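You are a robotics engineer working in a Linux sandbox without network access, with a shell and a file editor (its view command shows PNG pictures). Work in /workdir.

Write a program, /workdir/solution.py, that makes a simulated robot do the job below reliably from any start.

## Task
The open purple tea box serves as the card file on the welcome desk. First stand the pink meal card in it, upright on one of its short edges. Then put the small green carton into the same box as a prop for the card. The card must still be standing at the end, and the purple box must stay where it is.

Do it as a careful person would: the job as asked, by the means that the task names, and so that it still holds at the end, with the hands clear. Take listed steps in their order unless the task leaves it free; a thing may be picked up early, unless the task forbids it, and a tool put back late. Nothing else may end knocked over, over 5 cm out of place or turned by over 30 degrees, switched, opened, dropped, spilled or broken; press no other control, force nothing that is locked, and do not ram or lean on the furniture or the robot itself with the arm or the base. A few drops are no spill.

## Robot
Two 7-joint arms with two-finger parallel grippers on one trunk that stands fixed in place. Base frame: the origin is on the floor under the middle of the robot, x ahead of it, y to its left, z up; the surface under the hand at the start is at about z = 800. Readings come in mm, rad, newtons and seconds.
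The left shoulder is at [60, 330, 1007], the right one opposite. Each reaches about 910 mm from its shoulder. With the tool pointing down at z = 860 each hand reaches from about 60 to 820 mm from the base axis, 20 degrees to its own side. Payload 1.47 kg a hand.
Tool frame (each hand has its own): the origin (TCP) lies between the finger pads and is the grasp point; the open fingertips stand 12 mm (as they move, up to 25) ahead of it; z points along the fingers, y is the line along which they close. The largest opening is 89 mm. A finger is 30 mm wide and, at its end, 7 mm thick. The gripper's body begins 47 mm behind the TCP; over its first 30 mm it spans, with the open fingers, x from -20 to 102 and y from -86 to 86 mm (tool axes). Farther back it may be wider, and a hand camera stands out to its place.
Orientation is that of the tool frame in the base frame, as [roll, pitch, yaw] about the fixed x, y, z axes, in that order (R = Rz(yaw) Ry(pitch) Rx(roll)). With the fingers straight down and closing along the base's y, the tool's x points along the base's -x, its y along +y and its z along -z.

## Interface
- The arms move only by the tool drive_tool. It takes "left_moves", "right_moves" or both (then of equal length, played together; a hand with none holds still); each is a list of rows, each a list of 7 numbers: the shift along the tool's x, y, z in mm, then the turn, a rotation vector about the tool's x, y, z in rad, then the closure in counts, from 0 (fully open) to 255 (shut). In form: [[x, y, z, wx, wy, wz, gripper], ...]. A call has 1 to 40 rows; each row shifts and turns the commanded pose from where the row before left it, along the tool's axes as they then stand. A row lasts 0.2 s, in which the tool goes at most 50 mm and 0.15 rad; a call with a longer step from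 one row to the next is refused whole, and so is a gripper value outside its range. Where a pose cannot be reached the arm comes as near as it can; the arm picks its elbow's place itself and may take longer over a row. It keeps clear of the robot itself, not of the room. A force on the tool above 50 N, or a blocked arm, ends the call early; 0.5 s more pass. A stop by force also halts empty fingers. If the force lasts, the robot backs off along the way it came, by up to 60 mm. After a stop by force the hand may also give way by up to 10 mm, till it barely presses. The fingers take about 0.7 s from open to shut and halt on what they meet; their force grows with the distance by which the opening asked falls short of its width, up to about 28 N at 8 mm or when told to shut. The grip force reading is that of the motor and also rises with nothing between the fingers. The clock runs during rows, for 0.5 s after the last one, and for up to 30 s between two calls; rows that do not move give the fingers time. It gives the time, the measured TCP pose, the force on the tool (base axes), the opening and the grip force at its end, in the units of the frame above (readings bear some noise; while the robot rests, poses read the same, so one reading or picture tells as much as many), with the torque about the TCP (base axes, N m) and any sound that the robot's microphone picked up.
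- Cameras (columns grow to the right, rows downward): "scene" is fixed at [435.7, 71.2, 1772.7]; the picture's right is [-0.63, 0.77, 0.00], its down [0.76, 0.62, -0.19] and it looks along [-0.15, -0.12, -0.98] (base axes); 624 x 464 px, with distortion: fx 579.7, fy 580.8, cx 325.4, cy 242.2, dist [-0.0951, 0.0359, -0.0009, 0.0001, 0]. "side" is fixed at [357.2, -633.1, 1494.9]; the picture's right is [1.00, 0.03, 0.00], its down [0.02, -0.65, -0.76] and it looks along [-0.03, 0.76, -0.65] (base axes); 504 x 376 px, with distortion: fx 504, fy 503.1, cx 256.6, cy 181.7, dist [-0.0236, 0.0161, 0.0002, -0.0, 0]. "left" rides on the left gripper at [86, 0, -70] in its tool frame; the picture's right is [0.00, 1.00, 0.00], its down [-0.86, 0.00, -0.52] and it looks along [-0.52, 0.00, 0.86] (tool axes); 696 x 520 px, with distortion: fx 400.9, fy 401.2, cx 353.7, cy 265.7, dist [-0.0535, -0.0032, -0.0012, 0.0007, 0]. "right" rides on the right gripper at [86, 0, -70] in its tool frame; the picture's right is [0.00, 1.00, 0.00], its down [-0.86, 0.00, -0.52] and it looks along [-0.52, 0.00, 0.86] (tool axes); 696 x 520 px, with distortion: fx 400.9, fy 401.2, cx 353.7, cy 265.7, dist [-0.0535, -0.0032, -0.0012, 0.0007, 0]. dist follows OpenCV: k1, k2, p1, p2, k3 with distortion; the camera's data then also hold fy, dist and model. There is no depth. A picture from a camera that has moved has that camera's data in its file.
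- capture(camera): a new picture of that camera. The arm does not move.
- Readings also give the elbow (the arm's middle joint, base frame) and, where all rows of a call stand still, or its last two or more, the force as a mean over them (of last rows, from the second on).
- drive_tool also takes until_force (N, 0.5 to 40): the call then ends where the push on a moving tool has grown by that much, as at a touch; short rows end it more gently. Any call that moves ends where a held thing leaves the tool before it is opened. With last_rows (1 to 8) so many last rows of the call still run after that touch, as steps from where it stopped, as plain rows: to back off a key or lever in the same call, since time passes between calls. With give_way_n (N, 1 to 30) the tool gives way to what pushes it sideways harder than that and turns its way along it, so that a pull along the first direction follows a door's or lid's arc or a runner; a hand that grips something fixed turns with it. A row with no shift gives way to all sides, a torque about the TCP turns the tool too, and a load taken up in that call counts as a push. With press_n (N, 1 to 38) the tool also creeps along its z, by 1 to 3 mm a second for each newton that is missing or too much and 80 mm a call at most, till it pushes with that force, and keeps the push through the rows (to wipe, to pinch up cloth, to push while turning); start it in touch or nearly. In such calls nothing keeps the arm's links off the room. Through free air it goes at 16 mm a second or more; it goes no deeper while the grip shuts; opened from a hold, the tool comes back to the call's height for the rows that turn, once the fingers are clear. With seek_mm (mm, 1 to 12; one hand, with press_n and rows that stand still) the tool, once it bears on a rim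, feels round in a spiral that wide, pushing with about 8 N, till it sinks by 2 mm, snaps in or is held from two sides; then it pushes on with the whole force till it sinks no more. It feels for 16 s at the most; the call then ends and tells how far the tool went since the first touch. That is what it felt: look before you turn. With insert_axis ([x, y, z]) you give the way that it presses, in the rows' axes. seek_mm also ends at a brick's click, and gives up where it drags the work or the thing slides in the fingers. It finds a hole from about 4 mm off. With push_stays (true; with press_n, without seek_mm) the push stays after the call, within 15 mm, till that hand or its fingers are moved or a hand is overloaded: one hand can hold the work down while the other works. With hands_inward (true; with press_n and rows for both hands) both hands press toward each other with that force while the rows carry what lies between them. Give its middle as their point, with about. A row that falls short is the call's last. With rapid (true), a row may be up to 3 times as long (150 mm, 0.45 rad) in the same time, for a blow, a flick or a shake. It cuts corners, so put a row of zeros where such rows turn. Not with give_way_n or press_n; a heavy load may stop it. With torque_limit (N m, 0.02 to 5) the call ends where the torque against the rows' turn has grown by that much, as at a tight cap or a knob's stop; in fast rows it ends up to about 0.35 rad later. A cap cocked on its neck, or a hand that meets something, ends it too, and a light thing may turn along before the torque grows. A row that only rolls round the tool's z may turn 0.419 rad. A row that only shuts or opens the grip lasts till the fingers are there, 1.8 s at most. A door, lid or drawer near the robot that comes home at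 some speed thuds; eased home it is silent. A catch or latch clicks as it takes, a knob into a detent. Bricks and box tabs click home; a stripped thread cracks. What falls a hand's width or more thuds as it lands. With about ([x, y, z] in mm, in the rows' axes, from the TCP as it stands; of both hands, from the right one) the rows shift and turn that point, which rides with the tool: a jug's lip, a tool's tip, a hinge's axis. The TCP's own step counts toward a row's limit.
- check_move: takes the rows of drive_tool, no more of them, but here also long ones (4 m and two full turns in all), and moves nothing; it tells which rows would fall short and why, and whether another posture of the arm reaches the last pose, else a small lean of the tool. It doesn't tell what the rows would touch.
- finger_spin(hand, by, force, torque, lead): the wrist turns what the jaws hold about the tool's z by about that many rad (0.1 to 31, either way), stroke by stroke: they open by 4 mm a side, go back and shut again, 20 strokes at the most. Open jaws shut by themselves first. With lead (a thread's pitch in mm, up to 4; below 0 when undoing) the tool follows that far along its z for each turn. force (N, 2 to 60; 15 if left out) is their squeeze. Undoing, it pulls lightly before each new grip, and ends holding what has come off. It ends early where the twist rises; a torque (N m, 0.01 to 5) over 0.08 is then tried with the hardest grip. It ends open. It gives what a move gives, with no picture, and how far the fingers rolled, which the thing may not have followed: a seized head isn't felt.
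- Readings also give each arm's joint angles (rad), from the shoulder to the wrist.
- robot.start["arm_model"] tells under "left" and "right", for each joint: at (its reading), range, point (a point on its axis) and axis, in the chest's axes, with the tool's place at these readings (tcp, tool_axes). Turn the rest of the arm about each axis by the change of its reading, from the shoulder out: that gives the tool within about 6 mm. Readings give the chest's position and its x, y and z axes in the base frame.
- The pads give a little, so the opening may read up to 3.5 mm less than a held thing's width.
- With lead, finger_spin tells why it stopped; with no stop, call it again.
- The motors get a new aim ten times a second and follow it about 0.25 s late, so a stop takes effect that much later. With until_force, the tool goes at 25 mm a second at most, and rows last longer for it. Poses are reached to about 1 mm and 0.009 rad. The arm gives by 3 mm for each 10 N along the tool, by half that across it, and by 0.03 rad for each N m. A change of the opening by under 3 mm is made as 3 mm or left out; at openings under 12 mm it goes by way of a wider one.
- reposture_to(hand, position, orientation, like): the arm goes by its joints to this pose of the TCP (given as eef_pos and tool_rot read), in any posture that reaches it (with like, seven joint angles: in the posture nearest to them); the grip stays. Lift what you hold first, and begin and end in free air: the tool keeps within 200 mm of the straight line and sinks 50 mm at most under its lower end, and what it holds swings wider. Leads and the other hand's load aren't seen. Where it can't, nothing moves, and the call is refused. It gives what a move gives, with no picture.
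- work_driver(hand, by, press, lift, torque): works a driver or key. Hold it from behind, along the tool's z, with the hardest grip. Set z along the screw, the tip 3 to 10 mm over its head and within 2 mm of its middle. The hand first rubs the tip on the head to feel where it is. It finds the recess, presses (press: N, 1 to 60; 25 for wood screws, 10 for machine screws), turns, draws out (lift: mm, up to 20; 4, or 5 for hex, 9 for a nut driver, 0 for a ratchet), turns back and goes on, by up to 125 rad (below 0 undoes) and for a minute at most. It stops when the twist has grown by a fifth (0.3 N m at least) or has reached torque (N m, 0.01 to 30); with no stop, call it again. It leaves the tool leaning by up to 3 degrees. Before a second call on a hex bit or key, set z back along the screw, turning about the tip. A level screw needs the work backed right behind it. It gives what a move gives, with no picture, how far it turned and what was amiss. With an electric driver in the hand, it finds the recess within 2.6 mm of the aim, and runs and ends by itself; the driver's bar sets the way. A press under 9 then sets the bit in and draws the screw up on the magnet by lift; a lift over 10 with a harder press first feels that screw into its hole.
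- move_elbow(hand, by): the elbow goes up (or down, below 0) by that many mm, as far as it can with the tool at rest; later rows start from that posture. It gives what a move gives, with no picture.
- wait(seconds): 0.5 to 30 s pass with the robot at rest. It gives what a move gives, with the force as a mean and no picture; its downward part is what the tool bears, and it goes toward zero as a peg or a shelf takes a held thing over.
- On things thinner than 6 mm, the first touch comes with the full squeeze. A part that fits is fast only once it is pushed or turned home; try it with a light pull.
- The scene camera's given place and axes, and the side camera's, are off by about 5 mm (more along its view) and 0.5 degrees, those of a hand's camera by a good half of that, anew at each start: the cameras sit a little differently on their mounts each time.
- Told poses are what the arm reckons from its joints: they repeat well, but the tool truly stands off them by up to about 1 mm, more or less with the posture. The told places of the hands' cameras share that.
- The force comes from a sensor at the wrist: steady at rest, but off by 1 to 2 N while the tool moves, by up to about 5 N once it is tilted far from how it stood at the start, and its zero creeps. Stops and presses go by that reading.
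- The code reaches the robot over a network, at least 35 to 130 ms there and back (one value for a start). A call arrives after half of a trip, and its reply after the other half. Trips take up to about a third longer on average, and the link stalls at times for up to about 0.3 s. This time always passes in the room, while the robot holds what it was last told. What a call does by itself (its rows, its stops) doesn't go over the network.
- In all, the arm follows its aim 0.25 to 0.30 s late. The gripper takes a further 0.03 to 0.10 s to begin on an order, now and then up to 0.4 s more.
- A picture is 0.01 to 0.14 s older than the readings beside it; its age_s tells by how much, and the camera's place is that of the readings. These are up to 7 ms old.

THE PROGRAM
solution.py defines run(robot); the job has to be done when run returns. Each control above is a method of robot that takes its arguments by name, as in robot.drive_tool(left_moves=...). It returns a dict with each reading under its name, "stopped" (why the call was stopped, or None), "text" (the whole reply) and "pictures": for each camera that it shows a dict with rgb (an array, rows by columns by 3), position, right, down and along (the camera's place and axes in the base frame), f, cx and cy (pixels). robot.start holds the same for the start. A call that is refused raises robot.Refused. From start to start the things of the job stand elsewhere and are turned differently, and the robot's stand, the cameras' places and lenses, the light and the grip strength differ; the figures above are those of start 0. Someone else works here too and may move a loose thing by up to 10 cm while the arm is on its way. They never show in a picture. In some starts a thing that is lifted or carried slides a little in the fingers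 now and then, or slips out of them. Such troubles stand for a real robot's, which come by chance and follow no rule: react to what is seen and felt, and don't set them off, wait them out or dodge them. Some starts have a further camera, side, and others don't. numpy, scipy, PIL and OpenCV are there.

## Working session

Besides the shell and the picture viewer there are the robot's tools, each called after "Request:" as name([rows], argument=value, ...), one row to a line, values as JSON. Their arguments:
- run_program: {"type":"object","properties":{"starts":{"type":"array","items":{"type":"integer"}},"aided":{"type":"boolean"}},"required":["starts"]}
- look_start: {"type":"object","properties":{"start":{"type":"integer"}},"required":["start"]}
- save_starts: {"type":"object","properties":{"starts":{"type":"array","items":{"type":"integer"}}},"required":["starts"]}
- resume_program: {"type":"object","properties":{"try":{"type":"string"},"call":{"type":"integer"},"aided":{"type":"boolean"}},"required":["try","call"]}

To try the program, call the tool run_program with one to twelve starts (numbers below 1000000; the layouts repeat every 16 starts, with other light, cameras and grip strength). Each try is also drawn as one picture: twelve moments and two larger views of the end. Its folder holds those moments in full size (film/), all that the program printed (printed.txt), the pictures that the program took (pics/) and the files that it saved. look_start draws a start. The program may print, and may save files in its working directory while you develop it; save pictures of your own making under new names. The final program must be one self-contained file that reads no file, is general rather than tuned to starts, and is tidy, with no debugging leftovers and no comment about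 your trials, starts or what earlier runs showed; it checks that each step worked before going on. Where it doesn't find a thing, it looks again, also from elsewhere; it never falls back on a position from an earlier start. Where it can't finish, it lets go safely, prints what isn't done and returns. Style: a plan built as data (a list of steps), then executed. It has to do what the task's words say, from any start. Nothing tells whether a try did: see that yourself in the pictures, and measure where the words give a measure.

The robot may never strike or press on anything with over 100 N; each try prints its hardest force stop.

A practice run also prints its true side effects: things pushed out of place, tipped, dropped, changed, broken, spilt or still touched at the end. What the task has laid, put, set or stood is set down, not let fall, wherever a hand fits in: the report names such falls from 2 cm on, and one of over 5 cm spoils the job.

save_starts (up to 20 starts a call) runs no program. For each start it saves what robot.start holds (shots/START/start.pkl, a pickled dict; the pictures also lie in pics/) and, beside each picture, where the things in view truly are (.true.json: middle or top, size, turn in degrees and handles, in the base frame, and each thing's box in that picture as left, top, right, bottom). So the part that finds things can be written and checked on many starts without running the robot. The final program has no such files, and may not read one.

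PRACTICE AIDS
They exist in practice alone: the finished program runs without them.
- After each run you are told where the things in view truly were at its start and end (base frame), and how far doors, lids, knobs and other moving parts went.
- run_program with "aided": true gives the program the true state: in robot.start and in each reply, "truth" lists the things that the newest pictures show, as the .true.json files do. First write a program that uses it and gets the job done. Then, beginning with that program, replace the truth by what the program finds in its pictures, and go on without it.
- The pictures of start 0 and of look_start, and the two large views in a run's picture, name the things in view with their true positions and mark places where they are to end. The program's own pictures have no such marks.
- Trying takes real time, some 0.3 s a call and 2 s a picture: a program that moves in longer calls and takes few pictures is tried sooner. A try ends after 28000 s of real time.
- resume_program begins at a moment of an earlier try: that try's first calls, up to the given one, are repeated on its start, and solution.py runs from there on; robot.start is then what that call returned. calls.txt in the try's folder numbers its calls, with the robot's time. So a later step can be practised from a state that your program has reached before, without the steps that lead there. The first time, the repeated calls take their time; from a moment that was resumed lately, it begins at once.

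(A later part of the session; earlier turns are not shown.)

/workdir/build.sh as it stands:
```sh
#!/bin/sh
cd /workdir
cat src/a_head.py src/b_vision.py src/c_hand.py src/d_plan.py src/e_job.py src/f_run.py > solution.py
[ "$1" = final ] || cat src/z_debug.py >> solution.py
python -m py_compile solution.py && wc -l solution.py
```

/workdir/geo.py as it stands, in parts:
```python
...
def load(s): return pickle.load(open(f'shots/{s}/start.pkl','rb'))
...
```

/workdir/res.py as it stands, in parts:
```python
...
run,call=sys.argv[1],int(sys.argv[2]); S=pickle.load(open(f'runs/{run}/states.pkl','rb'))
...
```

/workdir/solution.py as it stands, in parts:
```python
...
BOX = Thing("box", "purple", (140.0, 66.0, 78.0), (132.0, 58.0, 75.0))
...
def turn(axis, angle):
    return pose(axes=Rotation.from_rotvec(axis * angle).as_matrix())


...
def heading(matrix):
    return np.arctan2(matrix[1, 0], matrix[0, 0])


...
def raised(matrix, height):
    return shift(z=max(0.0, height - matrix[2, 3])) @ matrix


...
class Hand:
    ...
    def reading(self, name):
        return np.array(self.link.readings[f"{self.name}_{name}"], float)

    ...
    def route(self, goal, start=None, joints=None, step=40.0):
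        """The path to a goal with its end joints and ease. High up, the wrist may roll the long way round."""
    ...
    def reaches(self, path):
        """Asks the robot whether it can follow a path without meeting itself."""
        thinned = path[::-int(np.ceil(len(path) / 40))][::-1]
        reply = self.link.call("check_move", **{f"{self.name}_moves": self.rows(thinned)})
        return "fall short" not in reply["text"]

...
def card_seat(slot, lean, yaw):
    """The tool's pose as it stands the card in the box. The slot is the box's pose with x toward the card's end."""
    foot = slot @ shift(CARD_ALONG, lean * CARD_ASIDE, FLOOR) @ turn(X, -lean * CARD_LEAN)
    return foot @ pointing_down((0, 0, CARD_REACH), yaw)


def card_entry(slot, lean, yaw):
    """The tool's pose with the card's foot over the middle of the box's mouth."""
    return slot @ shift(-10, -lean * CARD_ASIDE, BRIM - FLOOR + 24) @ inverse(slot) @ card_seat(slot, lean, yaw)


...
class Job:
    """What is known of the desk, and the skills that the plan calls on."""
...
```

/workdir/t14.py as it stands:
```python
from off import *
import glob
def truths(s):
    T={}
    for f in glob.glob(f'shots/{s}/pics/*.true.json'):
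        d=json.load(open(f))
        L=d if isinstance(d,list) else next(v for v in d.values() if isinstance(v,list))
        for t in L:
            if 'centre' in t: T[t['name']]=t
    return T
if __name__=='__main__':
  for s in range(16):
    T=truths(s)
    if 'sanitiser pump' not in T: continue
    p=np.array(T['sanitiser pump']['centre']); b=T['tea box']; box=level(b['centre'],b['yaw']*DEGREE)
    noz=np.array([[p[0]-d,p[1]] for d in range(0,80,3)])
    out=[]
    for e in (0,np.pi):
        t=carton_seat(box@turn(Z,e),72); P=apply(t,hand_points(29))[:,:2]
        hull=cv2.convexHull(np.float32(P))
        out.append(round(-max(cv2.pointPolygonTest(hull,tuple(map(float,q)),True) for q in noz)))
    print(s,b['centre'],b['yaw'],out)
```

```bash
cd /workdir && ls runs | tail -15 && cat lg.sh && grep -v "fit " runs/046_start76/debug.txt | cut -c1-200 | sed -n 1,260p
```

```text
045_start73
045_start74
045_start75
046_start76
046_start77
046_start78
046_start79
046_start80
046_start81
046_start82
046_start83
046_start84
046_start85
046_start86
046_start87
#!/bin/sh
# usage: lg.sh run from-pattern [lines]
grep -v capture runs/$1/debug.txt | awk -v p="$2" '$0~p{f=1} f' | sed 's/stopped in row/row/; s/(left hand)//; s/(right hand)//; s/{.until_force.: /{u/; s/{.press_n.: /{p/' | cut -c1-${4:-200} | head -${3:-80}
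STEP clear the view call 0 real 0
    2 l 9  t 3.2 [301.0, 469.7, 1120.9] w 88.7 F [0.0, 0.1, 0.0] el 1220 
    4 r 8  t 5.5 [299.7, -470.1, 1120.0] w 88.7 F [-0.3, 0.2, 0.2] el 1209 
    5 capture {'camera': 'scene'}
    6 capture {'camera': 'side'}
STEP calibrate the right camera call 6 real 18
    7 capture {'camera': 'scene'}
    8 capture {'camera': 'side'}
  search card [462.8 140.4 801. ] (3.3s)
    10 r 17  t 10.7 [456.2, 152.4, 1026.2] w 88.7 F [0.1, 0.0, -0.1] el 1227 
    11 capture {'camera': 'right'}
    13 r 7  t 13.7 [435.9, 141.6, 1010.1] w 88.7 F [-0.1, 0.0, 0.7] el 1248 
    14 capture {'camera': 'right'}
    16 r 12  t 16.8 [451.5, 152.8, 1004.7] w 88.7 F [0.1, 0.0, -0.1] el 1230 
    18 r 2 {'until_force': 10} t 19.2 [451.5, 152.8, 960.2] w 88.7 F [0.0, 0.1, 0.1] el 1230 
    19 capture {'camera': 'right'}
    21 r 2  t 20.4 [451.4, 152.9, 1004.6] w 88.7 F [0.1, 0.1, -0.3] el 1230 
    23 r 12  t 23.4 [464.9, 138.5, 1005.2] w 88.7 F [0.2, 0.0, 0.1] el 1228 
    25 r 1 {'until_force': 10} t 24.9 [465.8, 138.1, 985.1] w 88.7 F [0.1, 0.0, 0.2] el 1226 
    26 capture {'camera': 'right'}
STEP find the carton call 26 real 84
    27 capture {'camera': 'scene'}
    28 capture {'camera': 'side'}
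  search carton [ 537.4 -244.5  836. ] (4.4s)
    30 r 1  t 26.2 [465.6, 138.3, 1003.9] w 88.7 F [-0.2, 0.0, 0.1] el 1226 
    32 r 10  t 29.8 [553.3, -243.4, 1026.0] w 88.7 F [-0.2, 0.2, 0.0] el 1295 
    33 capture {'camera': 'right'}
    35 r 13  t 33.9 [514.3, -223.9, 1025.3] w 88.7 F [0.0, 0.0, -0.1] el 1302 
    36 capture {'camera': 'right'}
  locate carton [ 518.6 -239.5  836. ] [  0.    0.  140.5]  (36.1s)
STEP calibrate the left camera call 36 real 120
    38 r 9  t 36.9 [300.9, -471.1, 1120.7] w 88.7 F [0.2, 0.1, 0.1] el 1210 
    40 l 10  t 40.5 [446.1, 124.2, 1024.6] w 88.7 F [0.2, 0.0, 0.2] el 1304 
    41 capture {'camera': 'left'}
    43 l 7  t 43.4 [439.7, 126.9, 1010.3] w 88.7 F [0.4, -0.2, 0.3] el 1304 
    44 capture {'camera': 'left'}
    46 l 12  t 46.7 [456.1, 114.8, 1005.5] w 88.7 F [0.0, 0.0, 0.5] el 1303 
    48 l 2 {'until_force': 10} t 49.1 [456.1, 115.6, 959.5] w 88.7 F [0.0, -0.2, 0.5] el 1302 
    49 capture {'camera': 'left'}
    51 l 2  t 50.3 [456.0, 115.6, 1005.3] w 88.7 F [0.1, -0.2, 0.1] el 1303 
    53 l 12  t 53.3 [469.3, 129.9, 1005.2] w 88.7 F [0.2, 0.0, 0.4] el 1303 
    55 l 1 {'until_force': 10} t 54.7 [469.3, 129.9, 985.0] w 88.7 F [0.3, -0.1, 0.5] el 1303 
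    56 capture {'camera': 'left'}
STEP find the desk's edge call 56 real 183
    58 l 1  t 55.8 [469.0, 129.9, 1005.3] w 88.7 F [0.4, -0.1, 0.0] el 1303 
    60 l 5  t 57.6 [304.5, 100.0, 1005.2] w 88.7 F [0.2, 0.3, 0.1] el 1291 
    61 capture {'camera': 'left'}
  find_desk_edge [301.   0. 800.] [0.  0.  0.1] (0.0s)
STEP find the box call 61 real 192
    62 capture {'camera': 'scene'}
    63 capture {'camera': 'side'}
  search box [552.3 -75.9 839. ] (3.5s)
    65 l 18  t 62.2 [299.3, 469.1, 1120.2] w 88.7 F [0.5, -0.1, 0.2] el 1141 
    67 r 13  t 65.4 [546.2, -63.6, 1024.0] w 88.7 F [0.6, -0.8, 0.3] el 1272 
    68 capture {'camera': 'right'}
    70 r 13  t 68.8 [560.9, -60.5, 1024.5] w 88.7 F [0.1, -0.1, 0.1] el 1259 
    71 capture {'camera': 'right'}
  locate box [571.  -83.5 839. ] [ 0.   0.  75.8]  (36.2s)
    73 r 7  t 71.7 [575.0, -69.1, 1024.8] w 88.7 F [-0.3, -0.2, 0.1] el 1258 
    74 capture {'camera': 'right'}
  confirm box [571.5 -83.5 839. ] [ 0.   0.  75.7]  (0.1s)
STEP bring the card within grasp call 74 real 241
  best_seat left [-4.3  0.  -1.   3.1] (1.5s)
  best_seat right [-3.8  0.  -1.   0. ] (1.3s)
    76 r 7  t 76.5 [454.1, 149.9, 1025.4] w 88.7 F [0.3, -0.1, -0.3] el 1226 
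    77 capture {'camera': 'right'}
    79 r 13  t 79.9 [433.3, 141.7, 1025.7] w 88.7 F [0.1, -0.3, -0.2] el 1246 
    80 capture {'camera': 'right'}
  locate card [454.2 136.5 801. ] [  0.    0.  -64.4]  (23.5s)
    81 capture {'camera': 'scene'}
    82 capture {'camera': 'side'}
    84 r 16  t 95.7 [300.1, -469.4, 1120.5] w 88.7 F [0.0, -0.1, 0.1] el 1218 
    86 l 10  t 98.3 [454.0, 136.0, 1004.8] w 88.7 F [0.0, -0.3, 0.4] el 1241 
    88 l 3 {'until_force': 10} t 102.7 [454.3, 136.9, 911.8] w 88.7 F [0.0, 0.0, 0.4] el 1229 
    89 capture {'camera': 'left'}
  confirm card [454.9 135.7 801. ] [  0.   0. -64.]  (0.1s)
    91 l 3 {'until_force': 10} t 107.0 [454.0, 135.9, 821.3] w 88.7 F [-0.1, -0.4, 0.3] el 1213 
    92 l 9 {'until_force': 3} t 108.8 [454.7, 136.0, 814.8] w 88.7 F [0.0, 0.1, 1.2] el 1211 stopped in row 6 (left hand): TOUCH
    93 l 40 {'press_n': 6} t 117.4 [377.7, 81.7, 814.3] w 89.3 F [1.3, 1.7, 6.7] el 1284 
    94 l 2 {'press_n': 6} t 118.3 [373.6, 78.0, 814.1] w 89.3 F [1.4, 0.9, 5.1] el 1286 
    95 l 3  t 119.6 [373.0, 79.4, 842.0] w 88.7 F [0.3, 0.0, 0.0] el 1291 
  slide_card left 88.8 [454.2 136.5 814.5] [-180.     0.  -154.4] way [-78.4 -56.4   0. ] swing 98 cost 1.6 (124.3s)
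    97 l 7  t 121.6 [372.2, 78.4, 1005.1] w 88.7 F [-0.2, 0.1, 0.6] el 1278 
    99 l 1  t 122.5 [387.4, 68.8, 1025.3] w 88.7 F [0.0, 0.0, 0.1] el 1286 
    100 capture {'camera': 'left'}
    102 l 13  t 125.8 [370.0, 77.6, 1024.9] w 88.7 F [0.1, -0.4, 0.1] el 1236 
    103 capture {'camera': 'left'}
  locate card [374.9  91.2 801. ] [ 0.   0.  36.2]  (23.2s)
    104 capture {'camera': 'scene'}
    105 capture {'camera': 'side'}
    107 l 8  t 129.3 [387.9, 91.4, 1005.0] w 24.8 F [-0.1, -0.5, 0.5] el 1181 
    109 l 3 {'until_force': 10} t 133.7 [388.0, 91.3, 911.7] w 24.8 F [-0.2, -0.2, 0.5] el 1157 
    110 capture {'camera': 'left'}
  confirm card [375.2  91.4 801. ] [ 0.   0.  36.2]  (0.0s)
    112 l 2 {'until_force': 10} t 137.5 [388.0, 91.4, 834.0] w 24.8 F [-0.3, -0.4, 0.6] el 1140 
    113 l 9 {'until_force': 3} t 139.2 [387.8, 91.2, 827.3] w 24.8 F [-0.1, -0.4, 0.9] el 1139 stopped in row 5 (left hand): TOUCH
    114 l 18 {'press_n': 8} t 143.3 [325.9, 99.7, 827.2] w 25.2 F [2.7, -1.0, 7.3] el 1147 
    115 l 3  t 144.5 [323.9, 100.5, 853.5] w 24.8 F [-0.1, -0.1, 0.4] el 1153 
  slide_card left 25.0 [387.9  91.3 827.3] [180.   0. 180.] way [-62.1   8.8   0. ] swing 0 cost 1.4 (59.7s)
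    117 l 7  t 146.6 [324.1, 101.1, 1005.5] w 24.8 F [-0.3, -0.3, 0.3] el 1178 
    119 l 1  t 147.9 [297.8, 100.4, 1024.1] w 88.7 F [0.0, -0.1, 0.4] el 1184 
    120 capture {'camera': 'left'}
    122 l 13  t 151.2 [309.9, 81.7, 1024.6] w 88.7 F [-0.1, -0.2, 0.2] el 1257 
    123 capture {'camera': 'left'}
  locate card [313.8  98.8 801. ] [   0.     0.  -143.6]  (25.4s)
    124 capture {'camera': 'scene'}
    125 capture {'camera': 'side'}
STEP pick up the card call 125 real 526
    127 l 8  t 154.7 [313.5, 99.1, 1004.4] w 36.0 F [0.1, 0.0, 0.2] el 1209 
    129 l 1 {'until_force': 10} t 156.7 [313.6, 99.0, 969.6] w 36.0 F [-0.3, -0.2, 0.2] el 1208 
TROUBLE the left hand cannot get to [236.  41. 887.]
    131 l 2  t 157.9 [313.9, 99.4, 1004.9] w 36.0 F [-0.1, -0.2, 0.2] el 1210 
    133 l 10  t 160.7 [299.3, 469.7, 1119.9] w 88.4 F [-0.1, -0.5, 0.3] el 1097 
STEP bring the card within grasp call 133 real 554
  best_seat left [-5.9  0.  -1.   0. ] (1.6s)
  best_seat right [-3.8  0.  -1.   0. ] (1.5s)
    135 r 15  t 168.0 [305.1, 111.3, 1025.9] w 88.7 F [-0.1, -0.2, 0.6] el 1294 
    136 capture {'camera': 'right'}
    138 r 13  t 172.2 [324.3, 110.2, 1024.1] w 88.7 F [-0.2, 0.2, 0.7] el 1292 
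    139 capture {'camera': 'right'}
  locate card [313.5 100.  801. ] [   0.     0.  -143.9]  (33.1s)
    140 capture {'camera': 'scene'}
    141 capture {'camera': 'side'}
    143 r 15  t 177.9 [299.8, -468.6, 1120.5] w 88.7 F [0.1, -0.5, 0.3] el 1174 
    145 l 10  t 180.6 [326.4, 100.0, 1004.9] w 25.2 F [0.2, -0.3, 0.1] el 1166 
    147 l 3 {'until_force': 10} t 184.9 [326.8, 99.7, 911.9] w 25.2 F [0.1, 0.0, 0.2] el 1143 
    148 capture {'camera': 'left'}
  confirm card [313.7  99.  801. ] [   0.     0.  -143.6]  (0.0s)
    150 l 2 {'until_force': 10} t 188.8 [326.9, 100.1, 833.8] w 25.2 F [0.1, -0.3, -0.3] el 1127 
    151 l 9 {'until_force': 3} t 190.4 [326.7, 99.8, 827.3] w 25.2 F [-0.1, -0.3, 0.3] el 1127 stopped in row 5 (left hand): TOUCH
    152 l 10 {'press_n': 8} t 193.0 [327.3, 123.9, 826.9] w 25.6 F [0.2, -3.0, 7.6] el 1124 
    153 l 3  t 194.2 [325.8, 125.7, 853.5] w 25.2 F [-0.1, 0.0, -0.1] el 1132 
  slide_card left 25.0 [326.5 100.1 827.3] [180.   0. 180.] way [-0.8 25.   0. ] swing 0 cost 1.2 (71.5s)
    155 l 7  t 196.2 [325.9, 125.5, 1005.0] w 25.2 F [0.4, -0.1, 0.5] el 1164 
    157 l 1  t 197.6 [299.3, 122.8, 1024.2] w 88.7 F [0.0, -0.1, -0.2] el 1168 
    158 capture {'camera': 'left'}
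    160 l 13  t 201.0 [311.1, 101.6, 1025.3] w 88.7 F [0.0, -0.2, 0.1] el 1248 
    161 capture {'camera': 'left'}
  locate card [313.9 120.4 801. ] [ 0.   0.  36.6]  (21.0s)
    162 capture {'camera': 'scene'}
    163 capture {'camera': 'side'}
STEP pick up the card call 163 real 692
    165 l 8  t 204.8 [313.6, 120.7, 1005.4] w 36.4 F [-0.4, -0.3, 0.0] el 1198 
    167 l 1 {'until_force': 10} t 206.8 [313.8, 120.8, 970.3] w 36.4 F [-0.3, -0.2, 0.0] el 1193 
TROUBLE the left hand cannot get to [236.  63. 887.]
    169 l 2  t 207.9 [313.7, 121.1, 1005.9] w 36.4 F [0.2, -0.3, -0.5] el 1197 
    171 l 10  t 210.8 [300.6, 470.0, 1121.3] w 88.7 F [0.1, -0.9, 0.1] el 1098 
STEP bring the card within grasp call 171 real 723
  best_seat left [-8.   3.1  1.   3.1] (1.4s)
  best_seat right [-5.9  3.1  1.   3.1] (1.3s)
    173 r 16  t 218.1 [305.1, 133.2, 1025.7] w 88.7 F [-0.3, 0.0, 0.5] el 1288 
    174 capture {'camera': 'right'}
    176 r 13  t 222.2 [324.5, 131.2, 1024.2] w 88.7 F [-0.3, 0.1, 0.7] el 1285 
    177 capture {'camera': 'right'}
  locate card [313.6 121.4 801. ] [   0.     0.  -143.7]  (36.7s)
    178 capture {'camera': 'scene'}
    179 capture {'camera': 'side'}
    181 r 16  t 227.2 [298.6, -469.8, 1119.6] w 88.7 F [0.0, 0.3, 0.6] el 1117 
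    183 l 10  t 230.7 [326.6, 122.2, 1005.7] w 24.8 F [0.1, -0.2, 0.0] el 1152 
    185 l 3 {'until_force': 10} t 235.8 [326.1, 121.6, 912.5] w 24.8 F [0.2, -0.1, 0.0] el 1127 
    186 capture {'camera': 'left'}
  confirm card [314.3 120.5 801. ] [   0.     0.  -143.4]  (0.0s)
    188 l 2 {'until_force': 10} t 239.7 [326.1, 121.1, 833.8] w 24.8 F [0.2, -0.1, 0.0] el 1109 
    189 l 9 {'until_force': 3} t 241.4 [326.8, 121.0, 827.6] w 24.8 F [-0.2, -0.2, 0.7] el 1109 stopped in row 6 (left hand): TOUCH
    190 l 11 {'press_n': 8} t 244.2 [326.1, 148.6, 827.1] w 25.6 F [0.5, -3.6, 7.8] el 1104 
    191 l 3  t 245.5 [325.6, 151.2, 853.4] w 24.8 F [0.2, -0.5, -0.1] el 1111 
  slide_card left 25.0 [326.6 121.5 827.3] [180.   0. 180.] way [-0.9 28.6  0. ] swing 0 cost 1.2 (74.4s)
    193 l 7  t 247.5 [325.6, 150.9, 1005.7] w 24.8 F [0.5, -0.3, -0.2] el 1147 
    195 l 1  t 248.9 [299.1, 147.3, 1025.4] w 88.4 F [0.3, -0.1, -0.1] el 1158 
    196 capture {'camera': 'left'}
    198 l 13  t 252.4 [309.7, 128.0, 1025.2] w 88.4 F [0.4, -0.2, 0.1] el 1238 
    199 capture {'camera': 'left'}
  locate card [313.  144.9 801. ] [   0.     0.  -143.6]  (24.7s)
    200 capture {'camera': 'scene'}
    201 capture {'camera': 'side'}
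STEP pick up the card call 201 real 870
    203 l 8  t 255.8 [313.0, 144.3, 1004.8] w 36.4 F [0.2, -0.3, 0.1] el 1185 
    205 l 1 {'until_force': 10} t 257.9 [313.0, 144.7, 970.9] w 36.4 F [0.3, -0.3, 0.2] el 1179 
    207 l 15 {'until_force': 10} t 263.6 [235.6, 87.5, 887.6] w 36.4 F [0.3, -0.2, 0.7] el 1260 
    208 capture {'camera': 'left'}
  confirm card [315.3 145.2 801. ] [   0.     0.  -143.6]  (0.0s)
    210 l 4 {'until_force': 10} t 268.1 [235.9, 87.3, 810.1] w 36.4 F [0.3, -0.4, 0.2] el 1224 
    211 l 7 {'until_force': 4} t 270.2 [267.3, 110.7, 809.6] w 36.4 F [0.3, -0.3, 0.1] el 1231 
    212 l 4  t 271.6 [266.9, 110.8, 824.9] w 16.4 F [0.3, -0.2, 0.2] el 1242 
    213 l 2  t 273.0 [266.9, 110.8, 824.9] w 2.3 F [0.0, -0.2, 0.4] el 1242 
    215 l 6  t 274.8 [311.1, 110.5, 871.5] w 2.3 F [0.2, -0.4, 0.1] el 1268 
    217 l 4  t 276.2 [310.9, 110.8, 960.3] w 2.3 F [0.4, -0.4, -0.1] el 1300 
    219 l 3  t 277.4 [410.4, 170.4, 960.1] w 2.3 F [-0.1, 0.1, 0.1] el 1301 
    221 l 16  t 281.4 [480.7, 189.0, 1045.8] w 2.3 F [0.1, -0.6, 0.2] el 1262 
STEP stand the card in the box call 221 real 961
  best_seat left [-512.9    0.    -1.     3.1] (1.4s)
    222 capture {'camera': 'scene'}
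    223 capture {'camera': 'side'}
  free_spot [346.2  85.6 852.4] [115.   0. 135.] (0.2s)
    225 l 14  t 287.4 [345.8, 85.0, 1026.1] w 2.3 F [0.1, -0.4, 0.5] el 1302 
    227 l 4 {'until_force': 10} t 293.8 [346.4, 86.1, 881.9] w 2.3 F [0.0, -0.7, 0.3] el 1271 
    228 l 11 {'until_force': 1.5} t 296.9 [345.8, 85.4, 850.1] w 2.3 F [0.1, -0.2, 1.4] el 1255 stopped in row 11 (left hand): TOUCH
    229 l 2  t 298.1 [345.8, 85.5, 850.1] w 16.0 F [0.2, -0.3, 0.5] el 1256 
    231 l 10  t 300.7 [317.2, 56.8, 869.1] w 16.0 F [0.5, -0.5, 0.3] el 1259 
TROUBLE the left hand does not reach the box
    233 l 6  t 302.6 [317.5, 57.9, 1005.4] w 16.0 F [0.0, -0.3, 0.2] el 1299 
    235 l 15  t 306.2 [299.9, 470.8, 1120.0] w 88.7 F [-0.1, -0.5, 0.4] el 1099 
STEP bring the card within grasp call 235 real 1056
    237 r 13  t 309.5 [525.0, -34.7, 1040.5] w 88.7 F [-0.4, -0.1, 0.4] el 1229 
    238 capture {'camera': 'right'}
    240 r 10  t 312.3 [505.8, -106.2, 1040.8] w 88.7 F [-0.7, 0.1, 0.6] el 1204 
    241 capture {'camera': 'right'}
  confirm box [567.4 -84.3 839. ] [   0.     0.  -104.4]  (0.0s)
  inspect_box None inside False  carton  (22.0s)
  best_seat left [-3.9  3.1  1.   3.1] (1.2s)
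  best_seat right [-1.8  3.1  1.   3.1] (1.1s)
    242 capture {'camera': 'scene'}
    243 capture {'camera': 'side'}
  search card [387.5 122.3 801. ] (8.2s)
    245 r 27  t 321.5 [402.8, 51.3, 1024.0] w 88.7 F [-0.3, -0.1, 0.4] el 1280 
    246 capture {'camera': 'right'}
    248 r 17  t 325.9 [315.6, 97.2, 1023.7] w 88.7 F [-0.3, 0.0, 0.1] el 1243 
    249 capture {'camera': 'right'}
  locate card [380.1 119.3 801. ] [ 0.   0.  43.6]  (38.6s)
    250 capture {'camera': 'scene'}
    251 capture {'camera': 'side'}
    253 r 15  t 340.4 [300.0, -470.6, 1120.4] w 88.7 F [-0.5, 0.0, 0.6] el 1062 
    255 l 12  t 343.5 [380.1, 119.1, 1003.7] w 88.7 F [0.7, -1.0, 0.2] el 1283 
    257 l 3 {'until_force': 10} t 347.8 [380.5, 119.9, 911.3] w 88.7 F [0.5, -0.5, 0.4] el 1291 
    258 capture {'camera': 'left'}
  confirm card [379.2 118.6 801. ] [ 0.   0.  43.9]  (0.0s)
    260 l 3 {'until_force': 10} t 352.2 [379.7, 119.9, 821.2] w 88.7 F [0.7, -0.5, 0.0] el 1301 
    261 l 9 {'until_force': 3} t 353.8 [380.1, 120.1, 814.7] w 88.7 F [0.2, -0.4, 0.8] el 1300 stopped in row 5 (left hand): TOUCH
    262 l 11 {'press_n': 6} t 355.5 [380.0, 119.7, 814.8] w 88.7 F [-0.1, -0.2, 1.4] el 1300 stopped in row 6 (left hand): the force on the tool passed its limit at 50 N (the readings are from after t
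    263 l 3  t 356.7 [380.5, 120.0, 844.9] w 88.7 F [0.5, -0.5, 0.2] el 1299 
  slide_card left 88.8 [380.1 119.3 814.5] [180.    0.  -46.4] way [-4.4 30.8  0. ] swing -9 cost 1.2 (74.0s)
    265 l 7  t 358.7 [379.9, 120.1, 1005.1] w 88.7 F [0.4, -0.6, 0.1] el 1283 
    267 l 2  t 359.7 [386.9, 105.1, 1024.4] w 88.7 F [0.3, -0.7, -0.1] el 1285 
    268 capture {'camera': 'left'}
    270 l 13  t 363.1 [368.7, 108.8, 1025.3] w 88.7 F [0.3, -0.6, 0.2] el 1240 
    271 capture {'camera': 'left'}
  locate card [380.3 118.2 801. ] [ 0.   0.  43.8]  (19.5s)
    272 capture {'camera': 'scene'}
    273 capture {'camera': 'side'}
    275 l 14  t 371.6 [380.2, 118.0, 1005.3] w 88.7 F [0.2, -0.7, 0.6] el 1284 
    277 l 3 {'until_force': 10} t 375.9 [380.2, 118.9, 912.8] w 88.7 F [0.1, -0.9, 0.1] el 1292 
    278 capture {'camera': 'left'}
  confirm card [379.8 117.8 801. ] [ 0.   0.  43.8]  (0.0s)
    280 l 3 {'until_force': 10} t 380.3 [380.1, 119.0, 821.8] w 88.7 F [0.2, -0.6, 0.4] el 1301 
    281 l 9 {'until_force': 3} t 382.1 [381.0, 118.9, 814.6] w 88.7 F [-0.1, -0.4, 0.6] el 1300 stopped in row 6 (left hand): TOUCH
    282 l 11 {'press_n': 6} t 384.9 [376.3, 149.3, 814.4] w 89.3 F [0.9, -3.1, 6.0] el 1300 
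    283 l 3  t 386.0 [375.9, 150.2, 842.3] w 88.7 F [0.2, -0.5, -0.1] el 1296 
  slide_card left 88.8 [380.3 118.2 814.5] [180.    0.  -46.2] way [-4.6 31.9  0. ] swing -10 cost 1.2 (61.2s)
    285 l 7  t 388.1 [374.5, 149.6, 1002.7] w 88.7 F [0.4, -0.6, 0.0] el 1276 
    286 l 1  t 388.8 [376.2, 150.1, 1004.5] w 88.7 F [0.4, -0.7, 0.0] el 1276 
    288 l 1  t 389.7 [384.1, 136.9, 1025.0] w 88.7 F [0.5, -0.9, 0.2] el 1282 
    289 capture {'camera': 'left'}
    291 l 13  t 393.0 [363.4, 135.9, 1024.8] w 88.7 F [0.3, -0.8, 0.0] el 1237 
    292 capture {'camera': 'left'}
  locate card [374.5 145.9 801. ] [ 0.   0.  32.8]  (20.2s)
    293 capture {'camera': 'scene'}
    294 capture {'camera': 'side'}
    296 l 5  t 395.9 [387.5, 145.8, 1005.0] w 24.8 F [0.2, -1.0, 0.3] el 1215 
    298 l 3 {'until_force': 10} t 400.3 [387.6, 145.8, 911.9] w 24.8 F [0.3, -0.3, 0.1] el 1205 
    299 capture {'camera': 'left'}
```

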